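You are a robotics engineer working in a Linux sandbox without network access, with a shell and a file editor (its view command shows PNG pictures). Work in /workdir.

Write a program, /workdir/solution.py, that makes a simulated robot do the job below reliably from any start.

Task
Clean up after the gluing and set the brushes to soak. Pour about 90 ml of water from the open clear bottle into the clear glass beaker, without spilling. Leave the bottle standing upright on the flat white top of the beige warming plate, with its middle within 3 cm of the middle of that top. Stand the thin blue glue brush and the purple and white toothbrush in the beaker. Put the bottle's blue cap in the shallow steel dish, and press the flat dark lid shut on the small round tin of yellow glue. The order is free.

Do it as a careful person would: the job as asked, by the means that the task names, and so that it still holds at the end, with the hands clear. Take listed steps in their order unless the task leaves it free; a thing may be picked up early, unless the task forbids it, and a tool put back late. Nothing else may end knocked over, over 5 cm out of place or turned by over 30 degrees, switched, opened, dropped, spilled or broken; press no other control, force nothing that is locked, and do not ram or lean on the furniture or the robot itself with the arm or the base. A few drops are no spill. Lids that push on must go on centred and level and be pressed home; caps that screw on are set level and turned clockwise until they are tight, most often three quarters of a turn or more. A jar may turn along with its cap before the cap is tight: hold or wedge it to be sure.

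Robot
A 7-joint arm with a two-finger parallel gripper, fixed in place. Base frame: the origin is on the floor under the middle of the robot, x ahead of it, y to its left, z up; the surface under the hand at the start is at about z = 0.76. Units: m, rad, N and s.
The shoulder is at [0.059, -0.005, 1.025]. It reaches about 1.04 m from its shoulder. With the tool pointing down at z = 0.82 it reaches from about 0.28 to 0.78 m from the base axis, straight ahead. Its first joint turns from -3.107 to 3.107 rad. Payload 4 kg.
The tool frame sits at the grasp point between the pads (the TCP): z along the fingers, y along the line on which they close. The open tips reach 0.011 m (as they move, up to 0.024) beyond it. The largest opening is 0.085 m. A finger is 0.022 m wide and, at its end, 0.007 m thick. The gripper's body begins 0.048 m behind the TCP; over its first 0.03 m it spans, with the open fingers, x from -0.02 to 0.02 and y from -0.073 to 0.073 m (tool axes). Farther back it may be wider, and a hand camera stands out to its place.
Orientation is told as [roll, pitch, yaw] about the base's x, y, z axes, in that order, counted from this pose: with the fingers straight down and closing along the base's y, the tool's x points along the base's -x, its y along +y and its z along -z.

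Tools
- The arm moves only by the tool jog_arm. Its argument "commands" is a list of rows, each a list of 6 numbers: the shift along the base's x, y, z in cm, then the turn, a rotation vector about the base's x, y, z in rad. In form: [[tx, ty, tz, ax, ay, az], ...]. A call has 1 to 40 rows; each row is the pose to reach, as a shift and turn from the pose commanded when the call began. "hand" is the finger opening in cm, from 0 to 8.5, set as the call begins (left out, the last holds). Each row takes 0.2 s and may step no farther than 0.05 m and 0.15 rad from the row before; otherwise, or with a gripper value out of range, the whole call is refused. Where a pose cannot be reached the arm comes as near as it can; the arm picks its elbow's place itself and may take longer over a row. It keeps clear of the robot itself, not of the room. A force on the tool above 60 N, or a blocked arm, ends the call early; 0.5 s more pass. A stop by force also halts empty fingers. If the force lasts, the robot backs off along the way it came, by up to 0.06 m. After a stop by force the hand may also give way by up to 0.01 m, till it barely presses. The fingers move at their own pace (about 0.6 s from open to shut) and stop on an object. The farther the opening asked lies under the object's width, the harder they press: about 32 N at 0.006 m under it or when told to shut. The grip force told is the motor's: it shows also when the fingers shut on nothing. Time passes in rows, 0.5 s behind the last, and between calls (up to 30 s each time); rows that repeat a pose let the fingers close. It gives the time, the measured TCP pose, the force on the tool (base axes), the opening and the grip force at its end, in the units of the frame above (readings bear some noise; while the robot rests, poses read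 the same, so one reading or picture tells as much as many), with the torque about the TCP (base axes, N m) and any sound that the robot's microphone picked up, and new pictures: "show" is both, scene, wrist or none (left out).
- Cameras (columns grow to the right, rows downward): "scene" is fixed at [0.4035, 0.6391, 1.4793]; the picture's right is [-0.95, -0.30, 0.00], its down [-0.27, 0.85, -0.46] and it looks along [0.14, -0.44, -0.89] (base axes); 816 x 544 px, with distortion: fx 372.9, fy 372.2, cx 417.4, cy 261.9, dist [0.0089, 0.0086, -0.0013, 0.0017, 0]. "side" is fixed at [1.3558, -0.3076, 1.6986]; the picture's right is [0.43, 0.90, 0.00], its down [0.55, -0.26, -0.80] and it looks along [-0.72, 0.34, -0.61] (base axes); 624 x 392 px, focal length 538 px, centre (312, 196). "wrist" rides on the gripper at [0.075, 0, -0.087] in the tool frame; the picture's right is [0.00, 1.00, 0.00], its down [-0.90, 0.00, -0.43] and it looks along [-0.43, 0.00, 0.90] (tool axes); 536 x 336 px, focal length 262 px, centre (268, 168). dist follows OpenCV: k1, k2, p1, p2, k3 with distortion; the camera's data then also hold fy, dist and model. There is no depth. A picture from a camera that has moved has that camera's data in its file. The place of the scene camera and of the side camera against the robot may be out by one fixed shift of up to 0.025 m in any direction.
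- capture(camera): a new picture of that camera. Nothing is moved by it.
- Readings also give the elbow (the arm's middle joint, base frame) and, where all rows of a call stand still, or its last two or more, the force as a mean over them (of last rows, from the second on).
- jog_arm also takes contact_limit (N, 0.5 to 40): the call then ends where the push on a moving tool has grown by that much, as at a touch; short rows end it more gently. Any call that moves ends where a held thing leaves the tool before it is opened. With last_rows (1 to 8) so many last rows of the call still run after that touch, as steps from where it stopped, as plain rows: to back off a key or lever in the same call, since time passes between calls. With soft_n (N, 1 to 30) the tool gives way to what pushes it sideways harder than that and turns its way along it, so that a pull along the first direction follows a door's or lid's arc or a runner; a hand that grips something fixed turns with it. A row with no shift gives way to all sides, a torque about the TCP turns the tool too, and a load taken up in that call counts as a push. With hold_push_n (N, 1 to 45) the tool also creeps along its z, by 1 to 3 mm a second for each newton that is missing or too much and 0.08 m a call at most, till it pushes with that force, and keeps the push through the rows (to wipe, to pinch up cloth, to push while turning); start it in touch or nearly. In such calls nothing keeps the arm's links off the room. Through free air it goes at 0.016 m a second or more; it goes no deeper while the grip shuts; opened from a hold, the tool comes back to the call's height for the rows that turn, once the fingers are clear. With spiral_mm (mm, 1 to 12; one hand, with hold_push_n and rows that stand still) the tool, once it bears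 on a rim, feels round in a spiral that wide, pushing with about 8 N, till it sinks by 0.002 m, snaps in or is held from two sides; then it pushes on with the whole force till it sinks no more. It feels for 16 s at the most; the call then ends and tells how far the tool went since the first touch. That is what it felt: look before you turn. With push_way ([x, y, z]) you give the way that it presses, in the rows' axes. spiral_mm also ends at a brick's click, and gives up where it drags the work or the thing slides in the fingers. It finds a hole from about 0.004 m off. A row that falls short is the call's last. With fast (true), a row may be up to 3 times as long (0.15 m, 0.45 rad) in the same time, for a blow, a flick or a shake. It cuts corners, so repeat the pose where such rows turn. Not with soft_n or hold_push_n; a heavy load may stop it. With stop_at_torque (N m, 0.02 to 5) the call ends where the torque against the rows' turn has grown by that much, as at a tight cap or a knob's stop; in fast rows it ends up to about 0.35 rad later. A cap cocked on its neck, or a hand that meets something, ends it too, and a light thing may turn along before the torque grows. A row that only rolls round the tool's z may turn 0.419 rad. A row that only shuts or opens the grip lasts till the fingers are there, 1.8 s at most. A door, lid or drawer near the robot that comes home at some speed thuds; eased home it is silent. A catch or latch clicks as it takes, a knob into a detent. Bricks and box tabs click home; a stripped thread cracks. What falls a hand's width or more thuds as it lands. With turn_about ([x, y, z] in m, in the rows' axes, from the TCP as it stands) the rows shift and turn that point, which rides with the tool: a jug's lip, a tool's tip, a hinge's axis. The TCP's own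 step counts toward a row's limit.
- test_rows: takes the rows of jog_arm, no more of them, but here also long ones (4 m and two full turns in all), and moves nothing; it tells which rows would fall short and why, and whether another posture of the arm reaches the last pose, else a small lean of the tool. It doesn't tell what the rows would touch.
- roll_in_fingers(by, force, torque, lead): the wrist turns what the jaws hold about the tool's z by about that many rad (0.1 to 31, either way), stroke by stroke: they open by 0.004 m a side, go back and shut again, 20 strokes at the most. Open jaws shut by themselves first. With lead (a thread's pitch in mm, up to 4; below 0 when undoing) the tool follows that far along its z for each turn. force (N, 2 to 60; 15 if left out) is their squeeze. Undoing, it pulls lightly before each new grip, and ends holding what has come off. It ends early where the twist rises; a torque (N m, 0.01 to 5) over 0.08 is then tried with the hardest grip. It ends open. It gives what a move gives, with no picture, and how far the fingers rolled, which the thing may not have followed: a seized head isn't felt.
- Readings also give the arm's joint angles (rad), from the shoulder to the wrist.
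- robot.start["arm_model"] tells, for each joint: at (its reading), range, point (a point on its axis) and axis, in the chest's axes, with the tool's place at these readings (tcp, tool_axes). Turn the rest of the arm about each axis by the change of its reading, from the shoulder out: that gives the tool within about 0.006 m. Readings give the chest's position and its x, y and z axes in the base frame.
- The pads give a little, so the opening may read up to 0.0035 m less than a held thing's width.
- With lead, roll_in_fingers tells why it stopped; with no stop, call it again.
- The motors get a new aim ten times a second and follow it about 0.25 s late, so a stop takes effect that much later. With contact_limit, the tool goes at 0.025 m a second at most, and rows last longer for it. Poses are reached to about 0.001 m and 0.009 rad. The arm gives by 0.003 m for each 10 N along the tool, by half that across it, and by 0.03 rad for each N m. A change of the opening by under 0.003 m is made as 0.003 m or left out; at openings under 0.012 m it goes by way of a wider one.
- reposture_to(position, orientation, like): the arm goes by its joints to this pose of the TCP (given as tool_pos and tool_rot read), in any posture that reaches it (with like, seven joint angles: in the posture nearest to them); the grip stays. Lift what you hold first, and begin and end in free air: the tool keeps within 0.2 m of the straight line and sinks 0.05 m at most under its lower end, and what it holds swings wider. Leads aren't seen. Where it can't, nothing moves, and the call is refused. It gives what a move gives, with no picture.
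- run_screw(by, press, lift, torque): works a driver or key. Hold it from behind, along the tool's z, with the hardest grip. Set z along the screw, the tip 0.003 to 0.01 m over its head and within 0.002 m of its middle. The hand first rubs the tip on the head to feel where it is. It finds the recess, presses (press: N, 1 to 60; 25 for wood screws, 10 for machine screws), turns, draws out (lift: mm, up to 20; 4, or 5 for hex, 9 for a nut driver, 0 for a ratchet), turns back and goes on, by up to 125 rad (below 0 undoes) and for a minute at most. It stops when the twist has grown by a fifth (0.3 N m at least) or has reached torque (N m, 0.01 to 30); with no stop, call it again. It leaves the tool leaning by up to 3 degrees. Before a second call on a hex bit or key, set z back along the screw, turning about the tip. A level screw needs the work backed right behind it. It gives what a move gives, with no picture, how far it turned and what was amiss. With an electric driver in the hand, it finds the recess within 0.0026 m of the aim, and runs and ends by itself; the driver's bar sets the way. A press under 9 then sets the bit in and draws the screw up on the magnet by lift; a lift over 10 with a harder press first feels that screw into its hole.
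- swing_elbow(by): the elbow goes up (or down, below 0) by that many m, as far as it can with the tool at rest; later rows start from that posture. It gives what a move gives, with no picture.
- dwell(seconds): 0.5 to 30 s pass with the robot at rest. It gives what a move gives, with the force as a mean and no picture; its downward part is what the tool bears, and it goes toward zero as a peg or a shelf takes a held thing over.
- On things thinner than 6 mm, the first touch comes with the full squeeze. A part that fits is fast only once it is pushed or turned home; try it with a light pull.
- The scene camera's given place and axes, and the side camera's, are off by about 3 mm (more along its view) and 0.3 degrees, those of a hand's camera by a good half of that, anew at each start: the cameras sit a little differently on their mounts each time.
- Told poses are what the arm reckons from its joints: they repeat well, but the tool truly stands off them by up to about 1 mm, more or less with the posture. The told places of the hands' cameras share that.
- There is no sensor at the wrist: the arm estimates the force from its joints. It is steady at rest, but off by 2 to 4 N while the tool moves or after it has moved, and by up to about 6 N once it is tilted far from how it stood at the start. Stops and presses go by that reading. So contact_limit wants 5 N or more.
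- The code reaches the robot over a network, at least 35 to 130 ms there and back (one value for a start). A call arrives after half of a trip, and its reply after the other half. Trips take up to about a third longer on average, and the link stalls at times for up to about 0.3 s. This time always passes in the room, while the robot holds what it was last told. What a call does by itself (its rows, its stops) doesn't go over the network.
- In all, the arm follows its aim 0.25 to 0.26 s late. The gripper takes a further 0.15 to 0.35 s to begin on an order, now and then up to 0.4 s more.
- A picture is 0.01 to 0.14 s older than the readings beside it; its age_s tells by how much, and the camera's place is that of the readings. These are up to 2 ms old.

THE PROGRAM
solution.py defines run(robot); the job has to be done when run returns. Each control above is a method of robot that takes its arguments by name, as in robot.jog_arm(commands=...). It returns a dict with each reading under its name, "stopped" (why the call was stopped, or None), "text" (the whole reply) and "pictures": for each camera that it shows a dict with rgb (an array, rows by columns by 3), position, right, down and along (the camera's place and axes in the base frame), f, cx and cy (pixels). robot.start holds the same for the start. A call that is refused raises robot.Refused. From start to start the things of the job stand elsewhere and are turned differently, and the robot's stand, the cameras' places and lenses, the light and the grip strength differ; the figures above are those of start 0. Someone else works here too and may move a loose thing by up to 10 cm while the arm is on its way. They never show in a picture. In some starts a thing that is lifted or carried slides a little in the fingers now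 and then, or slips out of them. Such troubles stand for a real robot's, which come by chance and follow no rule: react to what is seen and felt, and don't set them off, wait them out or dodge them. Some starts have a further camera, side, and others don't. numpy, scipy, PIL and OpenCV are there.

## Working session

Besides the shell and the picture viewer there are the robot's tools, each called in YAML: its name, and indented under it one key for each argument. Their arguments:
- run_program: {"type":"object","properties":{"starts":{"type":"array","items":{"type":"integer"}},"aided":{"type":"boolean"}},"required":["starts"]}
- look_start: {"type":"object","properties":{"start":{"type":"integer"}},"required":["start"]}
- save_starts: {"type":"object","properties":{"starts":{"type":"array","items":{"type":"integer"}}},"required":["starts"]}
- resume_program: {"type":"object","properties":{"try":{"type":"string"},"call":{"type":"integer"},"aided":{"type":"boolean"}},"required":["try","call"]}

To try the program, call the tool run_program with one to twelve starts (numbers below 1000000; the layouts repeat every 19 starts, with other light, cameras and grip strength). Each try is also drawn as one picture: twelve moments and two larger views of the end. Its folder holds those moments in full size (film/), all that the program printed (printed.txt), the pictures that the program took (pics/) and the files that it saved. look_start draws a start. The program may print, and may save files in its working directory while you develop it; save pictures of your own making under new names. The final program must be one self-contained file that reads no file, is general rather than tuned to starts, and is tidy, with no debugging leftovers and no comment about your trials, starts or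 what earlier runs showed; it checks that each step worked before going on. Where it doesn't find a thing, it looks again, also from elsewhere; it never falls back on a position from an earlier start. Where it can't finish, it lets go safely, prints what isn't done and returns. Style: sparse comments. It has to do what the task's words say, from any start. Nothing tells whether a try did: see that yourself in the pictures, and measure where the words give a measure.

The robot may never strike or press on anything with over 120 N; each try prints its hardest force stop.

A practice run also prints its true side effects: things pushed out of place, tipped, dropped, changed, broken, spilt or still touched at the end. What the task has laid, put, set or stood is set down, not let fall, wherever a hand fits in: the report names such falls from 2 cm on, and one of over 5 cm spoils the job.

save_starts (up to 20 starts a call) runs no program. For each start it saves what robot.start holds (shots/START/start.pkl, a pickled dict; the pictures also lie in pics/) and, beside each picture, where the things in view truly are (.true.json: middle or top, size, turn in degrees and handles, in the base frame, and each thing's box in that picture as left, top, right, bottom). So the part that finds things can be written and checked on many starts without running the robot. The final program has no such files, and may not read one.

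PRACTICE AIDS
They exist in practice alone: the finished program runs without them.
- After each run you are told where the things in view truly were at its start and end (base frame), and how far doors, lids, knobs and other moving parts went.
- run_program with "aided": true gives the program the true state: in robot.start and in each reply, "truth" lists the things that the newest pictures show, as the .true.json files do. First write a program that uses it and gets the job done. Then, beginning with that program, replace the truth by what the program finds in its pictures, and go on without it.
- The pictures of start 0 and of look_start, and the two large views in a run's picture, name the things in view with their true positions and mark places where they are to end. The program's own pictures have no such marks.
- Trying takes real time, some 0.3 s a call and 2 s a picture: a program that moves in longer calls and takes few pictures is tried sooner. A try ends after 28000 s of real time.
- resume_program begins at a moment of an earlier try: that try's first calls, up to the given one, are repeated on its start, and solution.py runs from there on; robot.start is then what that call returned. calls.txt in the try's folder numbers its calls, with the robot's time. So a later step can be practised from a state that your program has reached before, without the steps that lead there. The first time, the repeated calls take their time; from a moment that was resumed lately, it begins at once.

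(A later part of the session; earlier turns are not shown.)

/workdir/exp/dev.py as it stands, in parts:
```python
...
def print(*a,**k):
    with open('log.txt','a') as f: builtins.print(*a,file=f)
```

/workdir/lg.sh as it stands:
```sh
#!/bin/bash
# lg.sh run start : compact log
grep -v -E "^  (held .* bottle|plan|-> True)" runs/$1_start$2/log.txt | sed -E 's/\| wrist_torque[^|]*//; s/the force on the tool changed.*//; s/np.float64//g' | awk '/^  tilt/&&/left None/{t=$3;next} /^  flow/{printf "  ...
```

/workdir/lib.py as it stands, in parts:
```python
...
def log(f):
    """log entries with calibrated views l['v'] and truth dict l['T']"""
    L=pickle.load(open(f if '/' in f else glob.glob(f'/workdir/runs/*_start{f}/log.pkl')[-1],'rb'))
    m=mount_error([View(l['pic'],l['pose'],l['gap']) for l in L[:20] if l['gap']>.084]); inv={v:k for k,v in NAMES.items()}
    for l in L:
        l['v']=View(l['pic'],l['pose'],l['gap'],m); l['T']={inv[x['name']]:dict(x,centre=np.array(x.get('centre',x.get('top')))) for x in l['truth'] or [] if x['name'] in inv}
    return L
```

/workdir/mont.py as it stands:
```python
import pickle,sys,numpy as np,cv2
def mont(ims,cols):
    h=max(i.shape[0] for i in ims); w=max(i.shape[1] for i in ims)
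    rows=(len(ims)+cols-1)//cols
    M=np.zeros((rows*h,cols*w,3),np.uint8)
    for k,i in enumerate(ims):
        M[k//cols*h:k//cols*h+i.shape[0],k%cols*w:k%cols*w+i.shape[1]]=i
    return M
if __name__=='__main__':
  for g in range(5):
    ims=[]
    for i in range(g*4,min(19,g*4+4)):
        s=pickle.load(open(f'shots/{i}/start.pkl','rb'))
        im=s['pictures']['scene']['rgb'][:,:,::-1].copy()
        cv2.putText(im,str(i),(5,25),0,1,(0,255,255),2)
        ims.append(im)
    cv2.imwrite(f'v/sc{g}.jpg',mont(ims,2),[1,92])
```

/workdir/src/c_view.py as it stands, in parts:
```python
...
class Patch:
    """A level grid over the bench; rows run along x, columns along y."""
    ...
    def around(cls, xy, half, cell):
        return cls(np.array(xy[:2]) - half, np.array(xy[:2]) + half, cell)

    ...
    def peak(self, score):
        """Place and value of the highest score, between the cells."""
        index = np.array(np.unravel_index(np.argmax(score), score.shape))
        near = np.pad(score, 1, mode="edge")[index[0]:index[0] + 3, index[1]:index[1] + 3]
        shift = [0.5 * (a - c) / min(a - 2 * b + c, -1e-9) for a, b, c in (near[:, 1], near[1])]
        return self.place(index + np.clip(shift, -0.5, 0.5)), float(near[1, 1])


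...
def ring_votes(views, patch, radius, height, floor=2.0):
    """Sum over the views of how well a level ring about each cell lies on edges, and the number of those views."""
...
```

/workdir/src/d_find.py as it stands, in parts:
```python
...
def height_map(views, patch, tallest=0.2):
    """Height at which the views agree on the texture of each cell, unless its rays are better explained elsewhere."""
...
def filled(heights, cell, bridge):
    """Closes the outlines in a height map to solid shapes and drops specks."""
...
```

```bash
cd /workdir && cat src/g_hand.py src/h_job.py src/i_run.py
```

```text
# ---------------------------------------------------------------- taking up and setting down

NODS = [0.0, 0.5]


def pinch(xy, head, lean, width, low):
    """The tool pose that puts the pads round a flat thing with their lowest corner at the height `low`."""
    tip = tip_reach(width)
    back = tip * np.sin(lean) - 0.011 * np.cos(lean) * np.clip(lean / 0.7, -1, 1)
    height = low + tip * np.cos(lean) + 0.011 * np.abs(np.sin(lean))
    return at_height((0, 0), height) + np.r_[xy, 0] - back[..., None] * heading(head), hand_frame(head, lean)


def width_of(name):
    return STICK[name].width if name in STICK else 2 * ROUND[name].radius


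class Hand(Bench):
    def holds(self):
        return abs(self.gap - width_of(self.load)) < 0.006 and self.last["finger_force"] > 5

    def check_hold(self):
        if not self.holds():
            raise Failed(f"the {self.load} isn't in the fingers")

    def balls(self):
        return with_load(hand_balls(self.gap), self.load, self.held)

    def carrying(self, place):
        """The tool pose that has the held thing at that place."""
        return compose(place, inverse(self.held))

    def carried(self):
        return compose(self.measured(), self.held)

    def refit(self, view):
        self.check_hold()
        fit = fit_lid if self.load == "lid" else fit_bottle
        self.held = fit(view, self.measured(), self.held) or self.held

    def close_on(self, name, pose, opening=OPEN):
        if opening < OPEN:
            self.grip(opening)
        self.trail.append(self.pose)
        if not self.attempt(pose, step=0.005, contact_limit=9):
            self.stale.add(name)
            raise Failed(f"the hand met something on its way to the {name}")
        self.grip(0.0)
        place = self.place_of(name)
        if name in ROUND:
            place = place[0], about_z(bearing(pose[1][:, 0]))
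        self.load, self.held = name, compose(inverse(self.measured()), place)
        self.held[0][1] = 0.0
        del self.room.cylinders[name]
        self.check_hold()

    def touch_down(self, pose):
        self.step_to(raised(pose, 0.014), step=0.02)
        self.check_hold()
        self.attempt(raised(pose, -0.008), step=0.002, contact_limit=6)
        self.check_hold()

    def release(self, spot, room=0.016):
        name, self.load = self.load, None
        self.grip(self.gap + room)
        if spot:
            self.note(name, spot)

    def bringings(self, name, held, target, height, distance):
        """Legs for carrying a flat thing up to another, looking at that from the distance, and laying it on it."""
        xy, balls = self.spots[target].xy, with_load(hand_balls(width_of(name)), name, held)
        head, farther = grid(HEADS, [0.0, 0.035, 0.07])
        down = compose((at_height(xy, height), about_z(head)), inverse(held))
        view = sighting(down[1], at_height(xy, 0.02), (distance + farther)[:, None], up=0.28)
        return [Leg(self.overhead(view), balls, [name]), Leg(view, balls, [name]), Leg(raised(down, 0.05), balls, [name]),
                Leg(down, hand_balls(width_of(name) + 0.018), [name, target])], 4 * farther

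    def fetch(self, name, low, target, height, distance):
        """Picks up a flat round thing and takes it near another. Returns the pose in which it rests on that."""
        width, leans = width_of(name), np.arange(0, 0.85, 0.1)
        grips = inverse(pinch((0, 0), 0 * leans, leans, width, low))
        ease = [self.ease(*self.bringings(name, compose(take(grips, i), (TABLE * UP, np.eye(3))), target, height, distance))
                for i in range(len(leans))]
        head, lean = grid(HEADS, leans)

        def plan():
            xy, _, lift = self.spots[name]
            grasp = pinch(xy, head, lean, width, low + lift)
            hover = raised(grasp, 0.06)
            return [Leg(self.overhead(hover), hand_balls(OPEN)), Leg(hover, hand_balls(OPEN), [name]),
                    Leg(grasp, hand_balls(min(width + 0.022, OPEN)), [name])], 0.3 * lean - np.interp(lean, leans, ease)

        self.grip(OPEN)
        _, (grasp,) = self.approach(name, plan)
        self.close_on(name, grasp, width + 0.022)
        self.retreat()
        self.check_hold()
        return self.approach(target, lambda: self.bringings(name, self.held, target, height, distance))[1][-1]

    def settings(self, place, nod=0.0):
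        """Legs for setting the held thing down at these places and drawing the hand off it."""
        down, balls = self.carrying(place), self.balls()
        empty = hand_balls(min(self.gap + 0.016, OPEN))
        hover, away = raised(down, 0.05), backed(down, 0.09) if self.load == "bottle" else raised(down, 0.05)
        return [Leg(self.overhead(nodded(hover, nod)), balls), Leg(hover, balls), Leg(down, empty), Leg(away, empty),
                Leg(self.overhead(nodded(away, nod)), empty)]

    def set_down(self, spot):
        name = self.load
        angles, nod = grid([spot.angle] if name in STICK else HEADS, NODS if name == "bottle" else [0.0])
        legs = self.settings(place_at(name, spot._replace(angle=angles)), nod)
        index, (_, hover, down, away, above) = self.set_out(legs, 0.3 * nod, steady=name == "bottle")
        self.step_to(hover, step=0.025)
        if name == "bottle":
            self.refit(self.look())
            down = self.carrying(place_at(name, spot._replace(angle=angles[index])))
        self.touch_down(down)
        self.release(spot)
        self.trail = [above]
        self.go(away, step=0.015)
        self.retreat()

    def recover(self):
        """Gets the hand out, and what it holds back on the bench."""
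        for _ in range(3):
            try:
                if self.load and not self.holds():
                    self.spots[self.load] = Spot(self.carried()[0][:2])
                    self.stale.add(self.load)
                    self.release(None, 0.03)
                self.retreat()
                if self.load:
                    self.set_down(self.spots[self.load])
                return
            except Failed:
                self.trail = self.trail[:-1]


# ---------------------------------------------------------------- the job

WANTED_ML = 90.0
BOTTLE_GRIP, BOTTLE_LEAN, LOOK_TILT = 0.068, 0.96, 0.5
TWISTS = [-0.75, -0.4, 0.0, 0.4, 0.75]
DISH_FLOOR, TIN_RIM, LID_SEAT = 0.008, 0.02, 0.013


class Job(Hand):
    def __init__(self, robot):
        super().__init__(robot)
        self.poured, self.left, self.shut, self.standing = 0.0, None, False, {}

    # ---- water

    def pourings(self, held, head, side, twist):
        """Legs from a look past the bottle at the beaker to the steepest tilt over it, `twist` aside of the hand's heading."""
        xy, balls = self.spots["beaker"].xy, with_load(hand_balls(0.07), "bottle", held)
        over = [compose(bottle_over(xy, head + twist, tilt), inverse(spun(held, twist)))
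                for tilt in np.linspace(LOOK_TILT, TILTS[-1], 8)]
        view = sighting(hand_frame(head, BOTTLE_LEAN - LOOK_TILT), at_height(xy, 0.02), 0.28, 0.62 * side)
        return [Leg(pose, balls) for pose in (self.overhead(view), view, raised(view, 0.04), raised(over[0], 0.05))
                ] + [Leg(pose, balls, ["beaker"]) for pose in over]

    def pick_bottle(self, to_pour):
        pours = [np.linspace(-2.1, 2.1, 9), [-1, 1], TWISTS] if to_pour else [[0.0]] * 3
        head, nod, swing, side, twist = grid(HEADS, NODS, *pours)
        held = compose(inverse((BOTTLE_GRIP * UP, hand_frame(0.0, BOTTLE_LEAN))), (np.zeros(3), np.eye(3)))
        empty, full = hand_balls(OPEN), with_load(hand_balls(0.07), "bottle", held)

        def plan():
            xy, _, lift = self.spots["bottle"]
            grasp = np.tile(at_height(xy, lift + BOTTLE_GRIP), (len(head), 1)), hand_frame(head, BOTTLE_LEAN)
            far, near = backed(grasp, 0.1), backed(grasp, 0.05)
            legs = [Leg(near, empty), Leg(grasp, empty), Leg(raised(grasp, 0.05), hand_balls(0.07)),
                    Leg(self.overhead(nodded(grasp, nod)), full)]
            legs += self.pourings(held, head + swing, side, twist) if to_pour else []
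            legs = [Leg(self.overhead(nodded(far, 0.45)), empty), Leg(far, empty)
                    ] + [leg._replace(skip=[*leg.skip, "bottle"]) for leg in legs]
            return legs, 0.03 * np.abs(swing) + 0.1 * nod + 0.15 * np.abs(twist)

        self.grip(OPEN)
        _, (grasp, lifted, above, *_) = self.approach("bottle", plan, looks=2)
        self.close_on("bottle", grasp)
        self.trail = [above]
        self.go(lifted, step=0.01)
        self.retreat()
        self.refit(self.look())

    def tilt(self, head, start, end, pace):
        xy = self.spots["beaker"].xy
        tilts = np.linspace(start, end, int(abs(end - start) / pace) + 2)[1:]
        self.go(*[self.carrying(bottle_over(xy, head, tilt)) for tilt in tilts])

    def flowing(self):
        first = self.look()
        self.robot.dwell(seconds=1)
        second = self.look()
        self.refit(second)
        return stirring(first, second, placed(self.carried(), LIP)) > 9

    def pour_some(self, head):
        """Tilts till the water runs, then on by what the bottle's shape says is wanted. Returns that amount."""
        now = tilt_for(self.left + 15) if self.left else 1.0
        try:
            self.tilt(head, LOOK_TILT, now, 0.07)
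            self.refit(self.look())
            while not self.left and now < TILTS[-1]:
                before, now = now, tilt_for(np.interp(now, TILTS, VOLUMES) - 15)
                self.tilt(head, before, now, 0.025)
                if self.flowing():
                    self.left = np.interp(now, TILTS, VOLUMES) + 7
            before, now = now, tilt_for((self.left or 0) - (WANTED_ML - self.poured - (5 if self.poured > 30 else 18)))
            self.tilt(head, before, now, 0.006)
            self.robot.dwell(seconds=4)
        finally:
            self.tilt(head, np.arccos(self.carried()[1][2, 2]), LOOK_TILT, 0.07)
        left = np.interp(now, TILTS, VOLUMES)
        amount, self.left = (self.left or left) - left, left
        return amount

    def pour(self):
        if self.standing:
            raise Failed("a brush stands in the way")
        self.need("bottle", "beaker")
        self.pick_bottle(to_pour=True)
        head, side, twist = grid(HEADS, [-1, 1], TWISTS)
        index, (rise, hover, over, *_) = self.approach(
            "beaker", lambda: (self.pourings(self.held, head, side, twist), 0.15 * np.abs(twist)))
        beside, before, self.held = self.pose, self.view, spun(self.held, twist[index])
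        for _ in range(5):
            self.refit(self.view)
            self.step_to(rise, hover, over, step=0.025)
            expected = self.poured + self.pour_some(head[index] + twist[index])
            self.go(hover, rise, beside, step=0.025)
            del self.trail[-3:]
            self.robot.dwell(seconds=1)
            self.view = self.look()
            self.poured = gauge(before, self.view, self.spots["beaker"].xy, expected) or self.poured
            if self.poured > WANTED_ML - 7 or self.left == VOLUMES[-1]:
                break
            self.left = self.left if self.poured else None
        self.retreat()
        if not self.enough_poured():
            raise Failed("too little water has come out")

    def enough_poured(self):
        return self.poured > WANTED_ML - 12

    def park_bottle(self):
        if self.plate is None:
            raise Failed("the warming plate is nowhere to be seen")
        if not self.load:
            self.pick_bottle(to_pour=False)
        self.set_down(Spot(self.plate, lift=PLATE_HEIGHT))

    def bottle_parked(self):
        if self.load or self.plate is None or self.lying("bottle"):
            return False
        views = self.inspect(at_height(self.plate, 0.12))
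        score, _, xy = find_plate(views, Patch.around(self.plate, 0.2, 0.003))
        self.plate = xy if score > 0.5 else self.plate
        seen = self.detect("bottle", views, Patch.around(self.plate, 0.14, 0.0015), 0.1, PLATE_HEIGHT)
        return seen and norm(self.spots["bottle"].xy - self.plate) < 0.022

    # ---- cap and lid

    def stow_cap(self):
        self.need("cap", "dish")
        down = self.fetch("cap", 0.009, "dish", DISH_FLOOR, 0.24)
        self.step_to(raised(down, 0.05))
        self.touch_down(down)
        self.release(Spot(self.spots["dish"].xy, lift=DISH_FLOOR))
        self.retreat()

    def cap_stowed(self):
        if self.lying("cap"):
            return False
        views = self.revisit("dish", 0.02)
        return self.detect("cap", views, Patch.around(self.spots["dish"].xy, 0.055, 0.0015), lift=DISH_FLOOR)

    def seat_lid(self):
        """Lowers the lid over the tin's rim, feeling about in small steps where it doesn't sink."""
        head = bearing(compose(self.fetch("lid", 0.0015, "tin", TIN_RIM, 0.17), self.held)[1][:, 0])
        self.refit(self.view)
        xy = fit_ring(self.view, self.spots["tin"].xy, *ROUND["tin"].rings[0][:2])
        down = self.carrying((at_height(xy, TIN_RIM), about_z(head)))
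        self.step_to(raised(down, 0.05))
        self.step_to(raised(down, 0.012), step=0.02)
        for offset in np.r_[np.zeros((1, 3)), circle(0.0014, 0.0, 6), circle(0.0028, 0.0, 10)]:
            self.settle(raised(shifted(down, offset), 0.005))
            clear = self.pose
            self.attempt(raised(clear, -0.014), step=0.002, contact_limit=6)
            self.check_hold()
            if self.carried()[0][2] < TABLE + TIN_RIM - 0.0027:
                return xy
            self.go(clear)
        raise Failed("the lid doesn't go over the tin's rim")

    def press_lid(self):
        """Presses on the middle of the lid with shut fingers."""
        head, lean = grid(HEADS, [0.0, 0.2, 0.4, 0.6])

        def plan():
            top = pinch(self.spots["lid"].xy, head, lean, 0.0, LID_SEAT + ROUND["lid"].height)
            return [Leg(pose, hand_balls(0.05), ["lid", "tin"]) for pose in (self.overhead(top), raised(top, 0.06), top)], lean

        self.grip(OPEN)
        _, (top,) = self.approach("lid", plan)
        self.grip(0.0)
        self.step_to(raised(top, 0.014), step=0.02)
        pressed = not self.attempt(raised(top, -0.02), step=0.002, contact_limit=32)
        self.shut = "snap" in self.heard or pressed and self.measured()[0][2] < top[0][2] + 0.0025
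        self.retreat()

    def shut_tin(self):
        self.need("lid", "tin")
        self.heard = ""
        xy = self.seat_lid()
        self.attempt(raised(self.pose, -0.009), step=0.002, contact_limit=22)
        self.shut = "snap" in self.heard
        self.go(raised(self.measured(), 0.0005))
        self.release(Spot(xy, lift=LID_SEAT), 0.02)
        self.retreat()
        if not self.shut:
            self.press_lid()

    def tin_shut(self):
        if self.lying("lid") or "tin" not in self.spots:
            return False
        xy = self.spots["tin"].xy
        views = self.inspect(at_height(xy, 0.02))
        return self.detect("lid", views, Patch.around(xy, 0.045, 0.001), lift=LID_SEAT) and self.shut

    # ---- brushes

    def stick_grasps(self, name, spot, along, lean, flip):
        kind = STICK[name]
        place, frame = pinch(spot.xy, np.full(len(lean), spot.angle), lean, kind.width, 0.0012)
        grasp = place + along[:, None] * heading(spot.angle), frame @ about_z(flip)
        view = sighting(grasp[1], at_height(spot.xy, 0.0) + 0.065 * heading(spot.angle), 0.23, up=0.1)
        return [Leg(self.overhead(view), hand_balls(OPEN)), Leg(view, hand_balls(OPEN), [name]),
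                Leg(raised(grasp, 0.05), hand_balls(0.032), [name]), Leg(grasp, hand_balls(0.03), [name])]

    def end_grasps(self, name, spot):
        """Ways of taking a stick by the end of its handle so that it can be stood in the beaker."""
        kind = STICK[name]
        along, lean, flip = grid(np.array([0.5, 1.0, 1.6]), np.arange(0.0, 0.8, 0.15), [0.0, np.pi])
        cost = 0.25 * np.abs(lean - 0.5) + 0.03 * flip + 0.08 * np.abs(along - 1)
        legs = self.stick_grasps(name, spot, np.minimum(along * 0.16 * kind.length, kind.length - 0.11), lean, flip)
        return legs, cost, lambda i: self.possible(*self.dips(name, compose(inverse(take(legs[-1].pose, i)), place_at(name, spot))))

    def any_grasps(self, name, spot):
        along, lean, flip = grid(np.arange(0.015, STICK[name].handle + 0.02, 0.012), np.arange(-0.9, 0.95, 0.15), [0.0, np.pi])
        return self.stick_grasps(name, spot, along, lean, flip), 0.1 * np.abs(lean) + 2 * np.abs(along - 0.06)

    def pick_stick(self, name, grasps):
        self.grip(OPEN)
        _, (hover, grasp) = self.approach(name, lambda: grasps(name, self.spots[name]))
        self.grip(0.03)
        self.step_to(hover)
        self.close_on(name, grasp)
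        self.retreat()
        self.check_hold()

    def lay_handy(self, name):
        """Lays the held stick on a free place among the other things, from which it can be taken by its end."""
        length = STICK[name].length
        corners = cv2.convexHull(np.float32(np.concatenate(self.ground)))
        x, y, angle = grid(*[np.arange(a, b, 0.025) for a, b in zip(corners.min(0)[0], corners.max(0)[0])], HEADS[::2])
        middle = np.c_[x, y, np.full(len(x), TABLE + 0.006)]
        points = middle[:, None] + np.linspace(-0.5, 0.5, 12)[:, None] * length * heading(angle)[:, None]
        inside = np.array([min(cv2.pointPolygonTest(corners, tuple(p[i, :2]), True) for i in (0, -1)) for p in points])
        free = (inside > 0) & (self.room.clearance(points, 0.007) > 0.01)
        ends, angle = points[free, 0], angle[free]
        cost = 0.2 * np.abs(wrap(angle - bearing(ends))) + 0.5 * np.abs(norm(ends[:, :2]) - 0.5)
        found = []
        for index, _, _, score in self.ways(self.settings((ends, about_z(angle))), cost) if free.any() else ():
            spot = Spot(ends[index, :2], angle[index])
            ease = self.ease(*self.end_grasps(name, spot))
            found += [(score + ease, spot)] if ease > IMPOSSIBLE else []
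            if len(found) == 12:
                break
        if not found:
            raise NoWay(f"there is no better place for the {name}")
        self.set_down(max(found, key=lambda f: f[0])[1])

    def dips(self, name, held):
        """Ways of standing a stick in the beaker, bristles down."""
        kind, xy = STICK[name], self.spots["beaker"].xy
        head, slant, aside = grid(HEADS, [0.05, 0.2, 0.35], [-0.015, 0.015] if self.standing else [0.0])
        balls, empty = with_load(hand_balls(kind.width), name, held), hand_balls(0.03)
        frame = about_z(head) @ about_y(np.pi / 2 - slant)
        tip = at_height(xy, 0.006) + 0.04 * slant[:, None] * heading(head) + aside[:, None] * heading(head + np.pi / 2)
        down = compose((tip - kind.length * frame[..., 0], frame), inverse(held))
        cost = -0.3 * slant
        for other in self.standing.values():
            shaft = tip[:, None] - np.linspace(0, kind.length, 12)[:, None] * frame[:, None, :, 0]
            offset = shaft[:, :, None] - (other + np.r_[xy, 0])
            cost = cost + 30 * np.maximum(0.016 - np.hypot(norm(offset[..., :2]), np.maximum(offset[..., 2], 0)).min((1, 2)), 0)
        view = sighting(hand_frame(bearing(down[1][..., 1]) + np.pi / 2, CAMERA_TILT), at_height(xy, 0.095), 0.26, 0.32, 0.1)
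        hover, away = raised(down, 0.115 + 0.035 * len(self.standing)), backed(down, 0.04)
        return [Leg(self.overhead(view), balls, [name]), Leg(view, balls, [name]), Leg(hover, balls, [name]),
                Leg(down, empty), Leg(away, empty), Leg(raised(away, 0.115), empty)], cost

    def soak(self, name):
        self.need(name, "beaker")
        if not self.possible(*self.end_grasps(name, self.spots[name])):
            self.pick_stick(name, self.any_grasps)
            self.lay_handy(name)
        self.pick_stick(name, self.end_grasps)
        _, (hover, down, away, above) = self.approach("beaker", lambda: self.dips(name, self.held))
        self.step_to(hover)
        self.check_hold()
        self.look()
        self.step_to(raised(down, 0.1), step=0.02)
        self.attempt(down, step=0.004, contact_limit=6)
        self.check_hold()
        if self.measured()[0][2] > down[0][2] + 0.025:
            raise Failed(f"the {name} doesn't go into the beaker")
        self.release(None)
        self.stale.add(name)
        self.trail[-1:] = [above]
        self.go(backed(self.pose, 0.04), step=0.015)
        self.retreat()

    def soaking(self, name):
        if self.lying(name):
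            return False
        views = self.revisit("beaker", 0.08)
        xy = self.spots["beaker"].xy
        score, points = find_standing(views, xy, STICK[name])
        self.standing.pop(name, None)
        if score > 0.35:
            self.standing[name] = points - np.r_[xy, 0]
            self.room.cylinders[name] = [(p[:2], 0.008, p[2] - TABLE + 0.004) for p in points[12::2]]
        return score > 0.35

    # ---- the whole

    def steps(self):
        """Each step with its check."""
        steps = {"pour the water": (self.pour, self.enough_poured),
                 "park the bottle": (self.park_bottle, self.bottle_parked),
                 "put the cap in the dish": (self.stow_cap, self.cap_stowed),
                 "shut the tin": (self.shut_tin, self.tin_shut)}
        for name in STICK:
            steps[f"stand the {name} in the beaker"] = partial(self.soak, name), partial(self.soaking, name)
        return steps

    def tried(self, action, title):
        """False if the action fails or says so."""
        try:
            result = action()
            return result is None or bool(result)
        except (Failed, self.robot.Refused) as trouble:
            print(f"{title}: {trouble}")
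            self.recover()
            return False

    def work(self):
        """Goes through the steps till all are found done in one round. Returns those that are not."""
        for tries in (3, 2, 1, 0):
            undone = []
            for title, (action, check) in self.steps().items():
                if not self.tried(check, title):
                    undone.append(title)
                    for _ in range(tries):
                        self.tried(action, title)
                        if self.tried(check, title):
                            break
            if not undone:
                break
        return undone


def run(robot):
    job = Job(robot)
    undone = job.work() if job.tried(job.survey, "look round") else list(job.steps())
    print("Not done: " + "; ".join(undone) if undone else "The job is done.")
```

```bash
cd /workdir && for s in 96 100 102 103; do echo == $s; ./lg.sh 013 $s 170 | tail -n +3; done
```

```text
== 96
shut the tin tin_shut 44.7
  -> False
shut the tin shut_tin 44.7
  detect 20 lid 1 True [0.6002 0.2395] moved 1 err [ 0.2 -0.5]
  held 21 lid true-exp (tool mm) [ 0.8 -1.2  0.4] 0.0629 37.5
  detect 21 tin 1 True [0.8602 0.179 ] moved 1 err [ 0.2 -1. ]
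  refit 21 True [ 0.1  0.  -0.2] [0. 0. 0.]
  jog 102.7 to [0.858  0.1758 0.7934] at [0.8581, 0.1757, 0.7974] load z 0.7747 F [-3.0, -1.9, 5.7] 0.0629 37.5  
lean 0.700002374479526
0.0 [ 0.2 -0.1  4. ] [-2.9, -1.9, 5.7] 0.0629 38.1 
-0.0015 [0.3 0.  3.9] [-3.6, -1.9, 6.8] 0.0629 37.5 
-0.003 [0.6 0.  3.8] [-4.9, -2.3, 8.8] 0.0629 37.5 
-0.0045 [0.6 0.  3.7] [-3.8, -2.0, 9.4] 0.0629 38.0 
-0.006 [0.9 0.2 3.7] [-4.2, -2.1, 10.4] 0.0629 37.9 
  jog 110.8 to [0.858  0.1758 0.7859] at [0.8589, 0.1759, 0.7961] load z 0.7734 F [-4.7, -2.7, 11.6] 0.0629 37.0  : snap
-0.0075 [0.9 0.1 2.7] [-4.7, -2.7, 11.6] 0.0629 37.0  snap
-0.009 [1.1 0.2 2.7] [-5.4, -2.7, 13.2] 0.0629 37.4  snap
-0.0105 [1.4 0.2 2.7] [-5.8, -2.9, 14.1] 0.0629 38.0  snap
-0.012 [1.7 0.2 2.6] [-4.8, -2.7, 15.7] 0.0629 37.8  snap
  detect 22 lid 1 True [0.8604 0.1793] moved 1 err [-0.6 -0.7]
top [0.85673273 0.17830278 0.80792354] 0.4
0.006 [-0.2  0.1  5.9] [-0.4, 0.1, 0.4] 0.0 29.7 
0.004 [-0.2 -0.   4. ] [-0.9, -0.5, 0.7] 0.0 29.9 
0.002 [-0.3 -0.   2.1] [-0.5, -0.5, 0.6] 0.0 29.6 
0.0 [-0.1  0.1  0.5] [-0.7, -0.8, 0.9] 0.0 30.0 
-0.002 [ 0.1  0.1 -0. ] [-0.5, -0.9, 3.2] 0.0 27.8 
-0.004 [ 0.3  0.1 -0.5] [-2.1, -1.4, 5.7] 0.0 27.7 
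-0.006 [ 0.4  0.1 -0.5] [-2.7, -1.3, 6.8] 0.0 28.2 
-0.008 [ 0.5  0.1 -0.6] [-3.8, -1.6, 8.8] 0.0 28.2 
-0.01 [ 0.6  0.1 -0.7] [-3.0, -1.3, 10.4] 0.0 28.3 
-0.012 [ 0.8  0.2 -0.7] [-3.9, -1.7, 12.2] 0.0 28.0 
-0.014 [ 1.1  0.5 -0.9] [-5.0, -1.9, 14.1] 0.0 28.0 
-0.016 [ 1.4  0.5 -0.9] [-6.2, -2.1, 16.1] 0.0 28.1 
shut the tin tin_shut 154.8
  detect 25 lid 2 True [0.8625 0.1798] moved 2 err [ 0.5 -0.2]
shut the tin tin_shut 157.6
  detect 27 lid 2 True [0.8624 0.1799] moved 0 err [ 0.4 -0.1]
The job is done.
== 100
shut the tin tin_shut 47.0
  -> False
shut the tin shut_tin 47.0
  detect 20 lid 1 True [0.4493 0.2917] moved 1 err [-0.7  1.7]
  held 21 lid true-exp (tool mm) [ 1.2 -0.3  0.4] 0.0634 39.7
  detect 21 tin 1 True [0.6421 0.5161] moved 3 err [-0.9  0.1]
  refit 21 True [ 1.1 -0.4 -0.3] [0. 0. 0.]
  jog 110.5 to [0.6419 0.5144 0.792 ] at [0.6415, 0.5152, 0.8019] load z 0.7802 F [0.0, 0.5, 1.8] 0.0634 39.8 stopped in row 7: 
  jog 115.5 to [0.6433 0.5152 0.7932] at [0.6435, 0.5148, 0.8027] load z 0.781 F [0.0, -0.1, 2.8] 0.0634 39.7 stopped in row 7: 
  jog 120.7 to [0.642  0.5157 0.7928] at [0.642, 0.5154, 0.8003] load z 0.7786 F [0.5, -0.8, 0.7] 0.0634 39.7 stopped in row 7: 
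  jog 125.6 to [0.6415 0.5151 0.7925] at [0.6419, 0.5155, 0.7999] load z 0.7782 F [0.9, -1.3, 3.2] 0.0634 39.5 stopped in row 6: 
  jog 130.7 to [0.6406 0.5143 0.7922] at [0.6405, 0.5142, 0.8003] load z 0.7786 F [0.1, -0.8, -0.8] 0.0634 40.1 stopped in row 6: 
  jog 135.6 to [0.6413 0.5128 0.7915] at [0.6409, 0.5129, 0.8003] load z 0.7786 F [1.2, 0.4, 1.0] 0.0634 39.7 stopped in row 6: 
  jog 140.6 to [0.6425 0.5132 0.7918] at [0.6429, 0.5132, 0.8034] load z 0.7818 F [1.3, -1.8, 0.6] 0.0634 39.2 stopped in row 7: 
  jog 145.5 to [0.6456 0.5145 0.793 ] at [0.6452, 0.5141, 0.8037] load z 0.782 F [0.5, -0.5, 1.1] 0.0634 39.6 stopped in row 6: 
  jog 150.6 to [0.6441 0.5156 0.7931] at [0.6444, 0.5158, 0.8024] load z 0.7807 F [0.3, -0.6, 1.6] 0.0634 40.1 stopped in row 7: 
  jog 155.4 to [0.643  0.5168 0.7924] at [0.6431, 0.5167, 0.8019] load z 0.7802 F [2.0, 0.7, 1.9] 0.0634 39.4 stopped in row 6: 
  jog 160.7 to [0.6412 0.517  0.7922] at [0.6414, 0.5169, 0.801] load z 0.7793 F [0.7, 0.0, 1.8] 0.0634 39.3 stopped in row 8: 
  jog 165.8 to [0.6401 0.5161 0.7929] at [0.64, 0.5167, 0.802] load z 0.7804 F [1.6, -1.0, 2.3] 0.0634 39.4 stopped in row 7: 
  jog 170.8 to [0.6391 0.5146 0.7931] at [0.6393, 0.5145, 0.8024] load z 0.7807 F [0.6, -0.5, 0.8] 0.0634 40.0 stopped in row 7: 
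  jog 176.0 to [0.6403 0.5131 0.7917] at [0.6397, 0.5127, 0.7981] load z 0.7764 F [-0.9, -2.7, 2.1] 0.0634 39.6 stopped in row 8: 
lean 0.2900820894135667
0.0 [0.1 0.  0.1] [-0.8, -2.7, 1.9] 0.0634 39.8 
-0.0015 [ 0.2  0.1 -0.2] [-1.1, -2.7, 3.6] 0.0634 39.7 
-0.003 [ 0.4  0.2 -0.5] [-0.9, -3.2, 4.0] 0.0634 39.5 
-0.0045 [ 0.7  0.3 -0.6] [-1.6, -3.6, 5.4] 0.0634 39.9 
-0.006 [ 0.5  0.2 -1.4] [0.9, -2.8, 5.3] 0.0634 40.1 
-0.0075 [ 0.5  0.2 -1.4] [0.6, -2.1, 6.5] 0.0634 39.4 
-0.009 [ 0.6  0.3 -1.6] [-0.1, -3.0, 8.8] 0.0634 39.9 
-0.0105 [ 0.7  0.4 -1.6] [-0.5, -3.4, 9.7] 0.0634 39.9 
-0.012 [ 0.9  0.5 -1.9] [-1.2, -3.9, 10.9] 0.0634 40.2 
  detect 22 lid 1 True [0.6399 0.5151] moved 2 err [-1.1  0.1]
top [0.63863935 0.5138017  0.80727567] 0.2
0.006 [-0.  -0.1  5.6] [-0.3, -0.3, 0.4] 0.0 32.5 
0.004 [-0.1 -0.2  3.6] [0.7, -0.5, 1.1] 0.0 31.8 
0.002 [-0.1 -0.   1.5] [0.5, -0.5, 1.6] 0.0 31.9 
0.0 [0.1 0.2 1.1] [0.7, -0.1, 3.1] 0.0 30.0 
-0.002 [0.2 0.3 1. ] [-0.1, -0.9, 4.6] 0.0 30.2 
-0.004 [0.6 0.2 1. ] [-0.9, -1.5, 6.8] 0.0 30.0 
-0.006 [0.7 0.4 0.8] [-1.6, -2.0, 8.7] 0.0 29.9 
-0.008 [0.9 0.5 0.7] [-2.5, -3.0, 10.9] 0.0 29.6 
  jog 222.1 to [0.6386 0.5138 0.7973] at [0.6392, 0.5143, 0.8068] load z None F [-2.8, -2.5, 11.8] 0.0 29.8  : snap
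-0.01 [ 0.6  0.5 -0.5] [-2.8, -2.5, 11.8] 0.0 29.8  snap
-0.012 [ 0.8  0.7 -0.5] [-3.0, -2.8, 13.6] 0.0 29.6  snap
-0.014 [ 0.9  0.9 -0.5] [-3.4, -2.2, 15.4] 0.0 30.0  snap
-0.016 [ 1.2  1.1 -0.3] [-4.1, -2.8, 17.2] 0.0 30.2  snap
shut the tin tin_shut 230.1
  detect 25 lid 2 True [0.6406 0.5178] moved 3 err [-1.4  1.8]
shut the tin tin_shut 233.3
  detect 27 lid 2 True [0.6405 0.5178] moved 0 err [-1.5  1.8]
The job is done.
== 102
shut the tin tin_shut 47.6
  -> False
shut the tin shut_tin 47.6
  detect 20 lid 1 True [ 0.4998 -0.2098] moved 0 err [-0.2  0.2]
  held 21 lid true-exp (tool mm) [-0.   0.4  0.5] 0.0633 21.8
  detect 21 tin 1 True [0.7704 0.0247] moved 0 err [-0.6 -0.3]
  refit 21 True [-0.2 -0.   1.1] [0. 0. 0.]
  jog 102.6 to [0.7693 0.0245 0.7947] at [0.7699, 0.0246, 0.7972] load z 0.7736 F [0.7, 1.9, 5.0] 0.0633 21.5  
lean 0.30200641988004195
  detect 22 lid 1 True [0.7701 0.0258] moved 1 err [-0.9  0.8]
top [0.7701474  0.02577729 0.80558028] 0.0
0.006 [0.2 0.3 6.2] [2.5, 2.5, -0.2] 0.0 16.8 
0.004 [0.5 0.1 3.8] [2.8, 0.7, 2.5] 0.0 16.8 
0.002 [0.6 0.3 2. ] [3.0, 1.0, 2.3] 0.0 17.1 
0.0 [0.5 0.1 0.6] [2.1, 0.8, 3.1] 0.0 12.3 
-0.002 [0.6 0.2 0.5] [1.6, 0.8, 5.1] 0.0 11.9 
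-0.004 [0.8 0.2 0.4] [0.5, 0.8, 7.5] 0.0 12.2 
-0.006 [0.8 0.2 0.3] [1.1, 0.7, 8.9] 0.0 12.2 
-0.008 [0.8 0.2 0.2] [1.0, 0.1, 11.0] 0.0 12.3 
-0.01 [ 1.   0.3 -0.2] [0.0, 0.0, 13.4] 0.0 11.4 
  jog 135.8 to [0.7701 0.0258 0.7936] at [0.7711, 0.026, 0.8046] load z None F [-1.4, 0.9, 14.9] 0.0 12.5  : snap
-0.012 [ 1.   0.2 -1. ] [-1.4, 0.9, 14.9] 0.0 12.5  snap
-0.014 [ 1.3  0.2 -1.1] [-2.2, 0.9, 17.1] 0.0 12.4  snap
-0.016 [ 1.7  0.3 -1. ] [-3.1, 0.9, 19.6] 0.0 12.2  snap
shut the tin tin_shut 142.4
  detect 25 lid 2 True [0.7719 0.0245] moved 2 err [-0.1 -0.5]
shut the tin tin_shut 148.4
  detect 27 lid 2 True [0.7721 0.0243] moved 0 err [ 0.1 -0.7]
The job is done.
== 103
shut the tin tin_shut 45.4
  -> False
shut the tin shut_tin 45.4
  detect 20 lid 1 True [ 0.499  -0.0092] moved 0 err [-1.   0.8]
  held 21 lid true-exp (tool mm) [1.4 1.2 0.2] 0.0632 32.8
  detect 21 tin 1 True [0.8134 0.1886] moved 1 err [-1.6  0.6]
  refit 21 True [-0.1 -0.3  0.5] [0. 0. 0.]
  jog 102.2 to [0.811  0.1887 0.7944] at [0.8113, 0.189, 0.7976] load z 0.7742 F [-1.2, -0.4, 0.9] 0.0632 32.1 stopped in row 8: 
lean 0.4000000000000005
0.0 [0.  0.  0.1] [-1.2, -0.3, 0.4] 0.0632 32.1 
-0.0015 [0.1 0.  0. ] [-1.9, -0.6, 2.5] 0.0632 32.6 
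-0.003 [ 0.2  0.  -0.1] [-2.5, -0.7, 3.6] 0.0632 32.9 
-0.0045 [ 0.3  0.1 -0.1] [-3.1, -0.8, 4.7] 0.0632 32.7 
-0.006 [ 0.4  0.  -0.2] [-2.8, -0.2, 6.4] 0.0632 32.8 
-0.0075 [ 0.7 -0.1 -0.1] [-3.4, -0.4, 7.5] 0.0632 32.2 
-0.009 [ 0.7 -0.1 -0.2] [-3.0, -0.8, 9.2] 0.0632 32.6 
-0.0105 [ 0.9  0.  -0.2] [-3.6, -0.9, 10.2] 0.0632 32.9 
-0.012 [ 1.1  0.1 -0.3] [-4.8, -1.2, 12.3] 0.0632 32.7 
  detect 22 lid 1 True [0.8135 0.1885] moved 1 err [-1.5  0.5]
top [0.81179987 0.1880643  0.80727567] 0.2
0.006 [-0.2 -0.3  6.4] [-0.6, -0.7, 1.5] 0.0 26.9 
0.004 [-0.2 -0.3  4.6] [-0.7, -0.2, 0.8] 0.0 27.2 
0.002 [-0.3 -0.3  2.4] [-0.4, -0.1, 0.5] 0.0 26.5 
0.0 [-0.2 -0.3  0.3] [-0.5, 0.9, 0.1] 0.0 26.5 
-0.002 [ 0.2 -0.2  0. ] [-1.0, 0.6, 2.7] 0.0 23.1 
-0.004 [ 0.3 -0.2  0. ] [-2.0, 0.5, 4.7] 0.0 23.2 
-0.006 [ 0.3 -0.1 -0.2] [-1.4, 0.0, 6.6] 0.0 23.5 
-0.008 [ 0.6  0.  -0.3] [-4.1, -0.2, 9.0] 0.0 22.8 
-0.01 [ 0.7  0.1 -0.5] [-3.2, -0.7, 11.5] 0.0 23.0 
-0.012 [ 0.7  0.4 -1.1] [-2.8, -0.1, 12.2] 0.0 23.0 
  jog 147.6 to [0.8118 0.1881 0.7933] at [0.8126, 0.1885, 0.8059] load z None F [-4.2, -0.8, 14.4] 0.0 23.1  : snap
-0.014 [ 0.8  0.4 -1.4] [-4.2, -0.8, 14.4] 0.0 23.1  snap
-0.016 [ 1.   0.5 -1.5] [-5.2, -1.1, 16.8] 0.0 23.1  snap
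shut the tin tin_shut 152.6
  detect 25 lid 2 True [0.8146 0.1886] moved 1 err [-1.4  0.6]
shut the tin tin_shut 155.4
  detect 27 lid 2 True [0.8145 0.189 ] moved 0 err [-1.5  1. ]
The job is done.
```

```bash
cd /workdir && cat show.py lib.py | head -80; python3 show.py runs/013_start100/log.pkl "[20,21,22,23]" 2 1.2; ls runs/013_start100/film
```

```text
import pickle,sys,cv2,numpy as np
from mont import mont
L=pickle.load(open(sys.argv[1],'rb'))
idx=eval(sys.argv[2]) if len(sys.argv)>2 else range(len(L))
cols=int(sys.argv[3]) if len(sys.argv)>3 else 3
sc=float(sys.argv[4]) if len(sys.argv)>4 else 1
ims=[]
for i in idx:
    if i>=len(L): break
    im=L[i]['pic']['rgb'][:,:,::-1].copy()
    im=cv2.resize(im,None,fx=sc,fy=sc,interpolation=cv2.INTER_CUBIC)
    cv2.putText(im,f"{i} {L[i]['tag']}",(5,20),0,0.6,(0,255,255),1)
    ims.append(im)
cv2.imwrite('v/s.jpg',mont(ims,cols),[1,93])
import pickle,glob,os,sys,time
import numpy as np
def load(parts='a_head b_kin c_view d_find'):
    g={}
    for p in parts.split():
        f=f'/workdir/src/{p}.py'
        if os.path.exists(f): exec(compile(open(f).read(),f,'exec'),g)
    return g
G=load(); globals().update({k:v for k,v in G.items() if not k.startswith('__')})
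NAMES=dict(bottle='rinse bottle',beaker='lab beaker',cap='cap',dish='screw dish',tin='tin of ultraviolet glue',lid='glue tin lid',pot='tool pot',plate='warming plate')
NAMES.update({'glue brush':'glue brush','toothbrush':'toothbrush'})
def scan(f,n=None):
    L=pickle.load(open(f,'rb'))[:n]; T={}
    for l in L:
        for x in l['truth'] or []: T.setdefault(x['name'],dict(x,centre=x.get('centre',x.get('top'))))
    return [View(l['pic'],l['pose'],l['gap']) for l in L],{k:T[v] for k,v in NAMES.items() if v in T}
SCANS=sorted(glob.glob('/workdir/runs/009_*/log.pkl'))
OLD=sorted(glob.glob('/workdir/runs/007_*/log.pkl'))
def log(f):
    """log entries with calibrated views l['v'] and truth dict l['T']"""
    L=pickle.load(open(f if '/' in f else glob.glob(f'/workdir/runs/*_start{f}/log.pkl')[-1],'rb'))
    m=mount_error([View(l['pic'],l['pose'],l['gap']) for l in L[:20] if l['gap']>.084]); inv={v:k for k,v in NAMES.items()}
    for l in L:
        l['v']=View(l['pic'],l['pose'],l['gap'],m); l['T']={inv[x['name']]:dict(x,centre=np.array(x.get('centre',x.get('top')))) for x in l['truth'] or [] if x['name'] in inv}
    return L
00_0s.png
01_14s.png
02_33s.png
03_45s.png
04_88s.png
05_101s.png
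06_121s.png
07_136s.png
08_161s.png
09_180s.png
10_216s.png
11_237s.png
```

View /workdir/v/s.jpg

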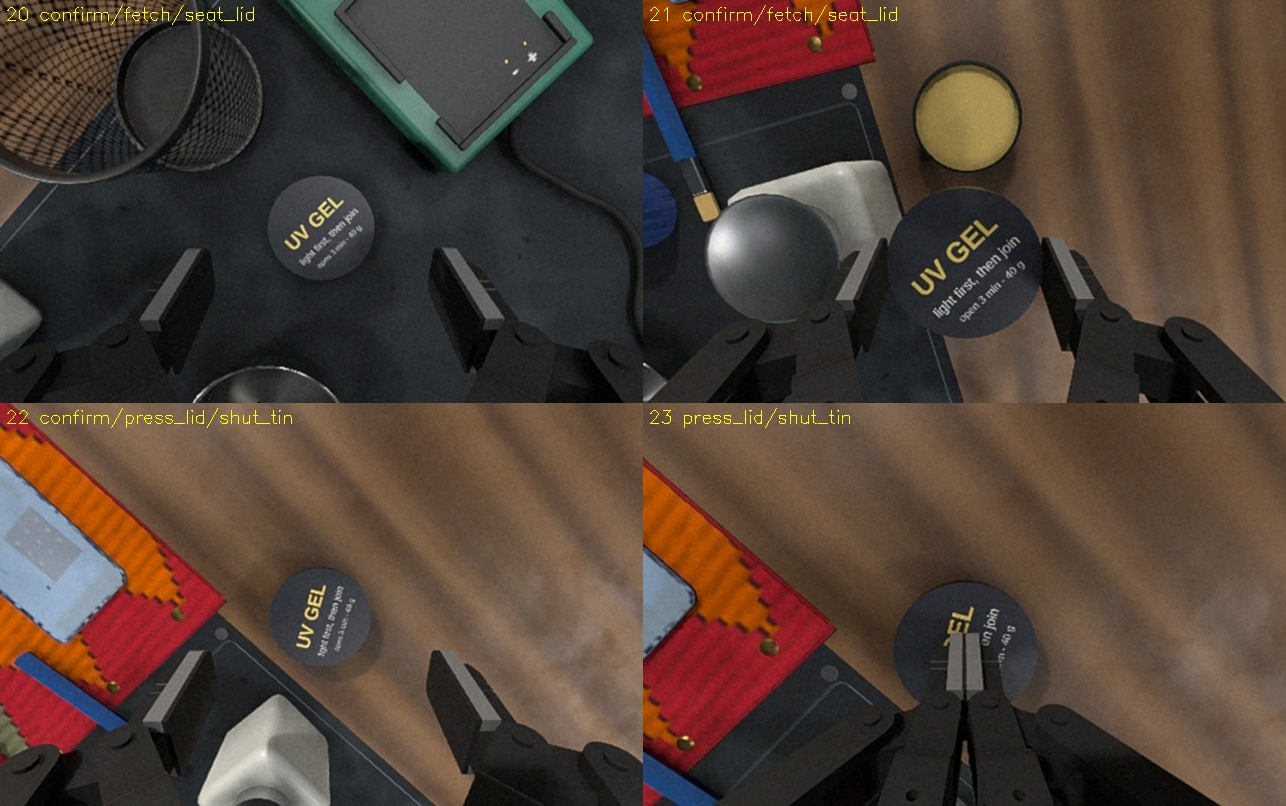

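```bash
cd /workdir && cat t8.py; cat > t25.py <<'E'
from lib import *
import cv2
from mont import mont
ims=[]
for s in sys.argv[1:]:
    L=log(s)[:20]; V=[l['v'] for l in L]; T={}
    for l in L:
        for x in l['truth'] or []: T.setdefault(x['name'],x)
    d=[x for n,x in T.items() if 'dispenser' in n][0]; c=np.array(d.get('centre',d.get('top')))
    patch=Patch.around(c,0.12,0.0025)
    h=height_map(V,patch); f=filled(h,patch.cell,0.02)
    print(s,d['name'],c,d['size'],d.get('turn'),h.max(),f.max())
    row=[]
    for a in h,f:
        im=cv2.applyColorMap(np.uint8(np.clip(a/0.14,0,1)*255),cv2.COLORMAP_TURBO)
        im=cv2.resize(im,None,fx=3,fy=3,interpolation=cv2.INTER_NEAREST); m=im.shape[0]//2; r=int(.029/.0025*3)
        cv2.rectangle(im,(m-r,m-r),(m+r,m+r),(255,255,255),1); ims.append(im)
cv2.imwrite('v/s.jpg',mont(ims,4),[1,93])
E
python3 t25.py 100 96 102 103 95 107
```

```text
from lib import *
P=Patch((0.15,-0.9),(1.02,0.8),0.0025); ims=[]
for f in SCANS+OLD[:2]:
    V,T=scan(f); t0=time.time(); pl=T['plate']['centre']
    mv=[(T[k]['centre'][:2],ROUND[k].radius) for k in ROUND]+[(np.array(T[k]['centre'][:2])+s*heading(np.radians(T[k]['yaw']))[:2],.007) for k in STICK for s in np.linspace(-.5,.5,12)*STICK[k].length]
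    S=fixtures(V,P,mv,pl[0]-.15); print(round(time.time()-t0,1),S.max())
    im=cv2.applyColorMap((S/.26*255).astype(np.uint8),cv2.COLORMAP_TURBO)*(S>0)[...,None]; im=im.astype(np.uint8)
    px=lambda p: tuple(int(a) for a in ((np.array(p[:2])-P.low)/P.cell)[::-1])
    for k in ROUND: cv2.circle(im,px(T[k]['centre']),int(ROUND[k].radius/P.cell),(255,255,255),1)
    cv2.rectangle(im,px(np.array(pl[:2])+[.034,.481]),px(np.array(pl[:2])+[.092,.539]),(255,255,255),1)
    for dy in (.23,.03): cv2.rectangle(im,px(np.array(pl[:2])+[-.3,dy-.018]),px(np.array(pl[:2])+[-.258,dy+.018]),(255,255,255),1)
    ims.append(im[::-1,::-1])
from mont import mont
cv2.imwrite('v/s.jpg',cv2.resize(mont(ims,3),None,fx=.92,fy=.92,interpolation=cv2.INTER_AREA),[1,95])
100 alcohol dispenser [0.56  0.48  0.797] [0.058, 0.058, 0.074] None 0.112 0.108
96 alcohol dispenser [0.71  0.43  0.797] [0.058, 0.058, 0.074] None 0.128 0.108
102 alcohol dispenser [ 0.61  -0.02   0.797] [0.058, 0.058, 0.074] None 0.112 0.108
103 alcohol dispenser [0.61  0.18  0.797] [0.058, 0.058, 0.074] None 0.108 0.084
95 alcohol dispenser [0.61  0.48  0.797] [0.058, 0.058, 0.074] None 0.192 0.1
107 alcohol dispenser [0.56  0.38  0.797] [0.058, 0.058, 0.074] None 0.092 0.084
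```

View /workdir/v/s.jpg

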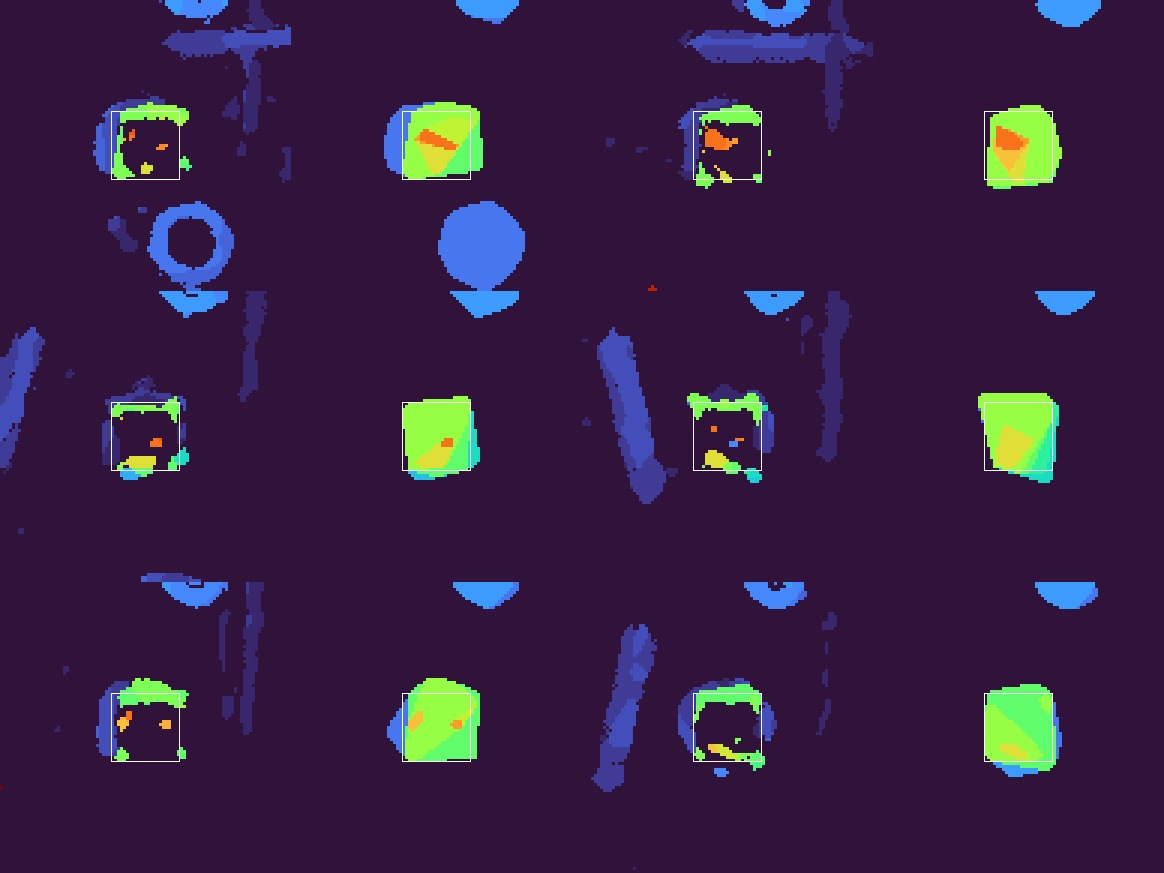

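```bash
cd /workdir && cat > t26.py <<'E'
from lib import *
for s in sys.argv[1:]:
    L=log(s)[:20]; V=[l['v'] for l in L]; T={}
    for l in L:
        for x in l['truth'] or []: T.setdefault(x['name'],x)
    d=[x for n,x in T.items() if 'dispenser' in n][0]; c=np.array(d.get('centre',d.get('top')))
    patch=Patch.around(c,0.05,0.001); R=[]
    for h in np.arange(.07,.13,.002):
        for r in np.arange(.01,.034,.001):
            t,n=ring_votes(V,patch,r,h); xy,sc=patch.peak(t/(n+.7)); R.append((round(sc,2),round(h,3),round(r,3),(1000*(xy-c[:2])).round(1)))
    R.sort(key=lambda r:-r[0]); print(s,R[:6])
E
python3 t26.py 100 96 107 | sed 's/np.float64//g'; python3 -c "
import cv2
from mont import mont
import glob
f=sorted(glob.glob('runs/013_start100/film/*'))
ims=[cv2.imread(x) for x in f[5:9]]; print(ims[0].shape)
cv2.imwrite('v/s.jpg',mont(ims,2),[1,93])"
```

```text
100 [(0.73, (0.09), (0.023), array([-2.3,  1. ])), (0.72, (0.088), (0.023), array([-1.9,  1.5])), (0.72, (0.088), (0.024), array([-2.1,  1.6])), (0.71, (0.09), (0.024), array([-2.5,  1.1])), (0.7, (0.086), (0.024), array([-1.6,  2. ])), (0.69, (0.092), (0.023), array([-2.8,  0.6]))]
96 [(0.69, (0.09), (0.023), array([-0.1, -0.6])), (0.68, (0.088), (0.023), array([ 0.4, -0. ])), (0.68, (0.09), (0.024), array([-0.3, -0.1])), (0.67, (0.088), (0.024), array([0.2, 0.3])), (0.66, (0.092), (0.023), array([-0.7, -1.4])), (0.66, (0.092), (0.024), array([-0.8, -0.8]))]
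107 [(0.73, (0.086), (0.024), array([-0.7, -0.2])), (0.73, (0.088), (0.023), array([-1.1, -0.5])), (0.73, (0.088), (0.024), array([-1.3, -0.4])), (0.72, (0.086), (0.023), array([-0.5, -0.2])), (0.7, (0.09), (0.023), array([-1.6, -0.8])), (0.7, (0.09), (0.024), array([-1.8, -0.7]))]
(400, 640, 3)
```

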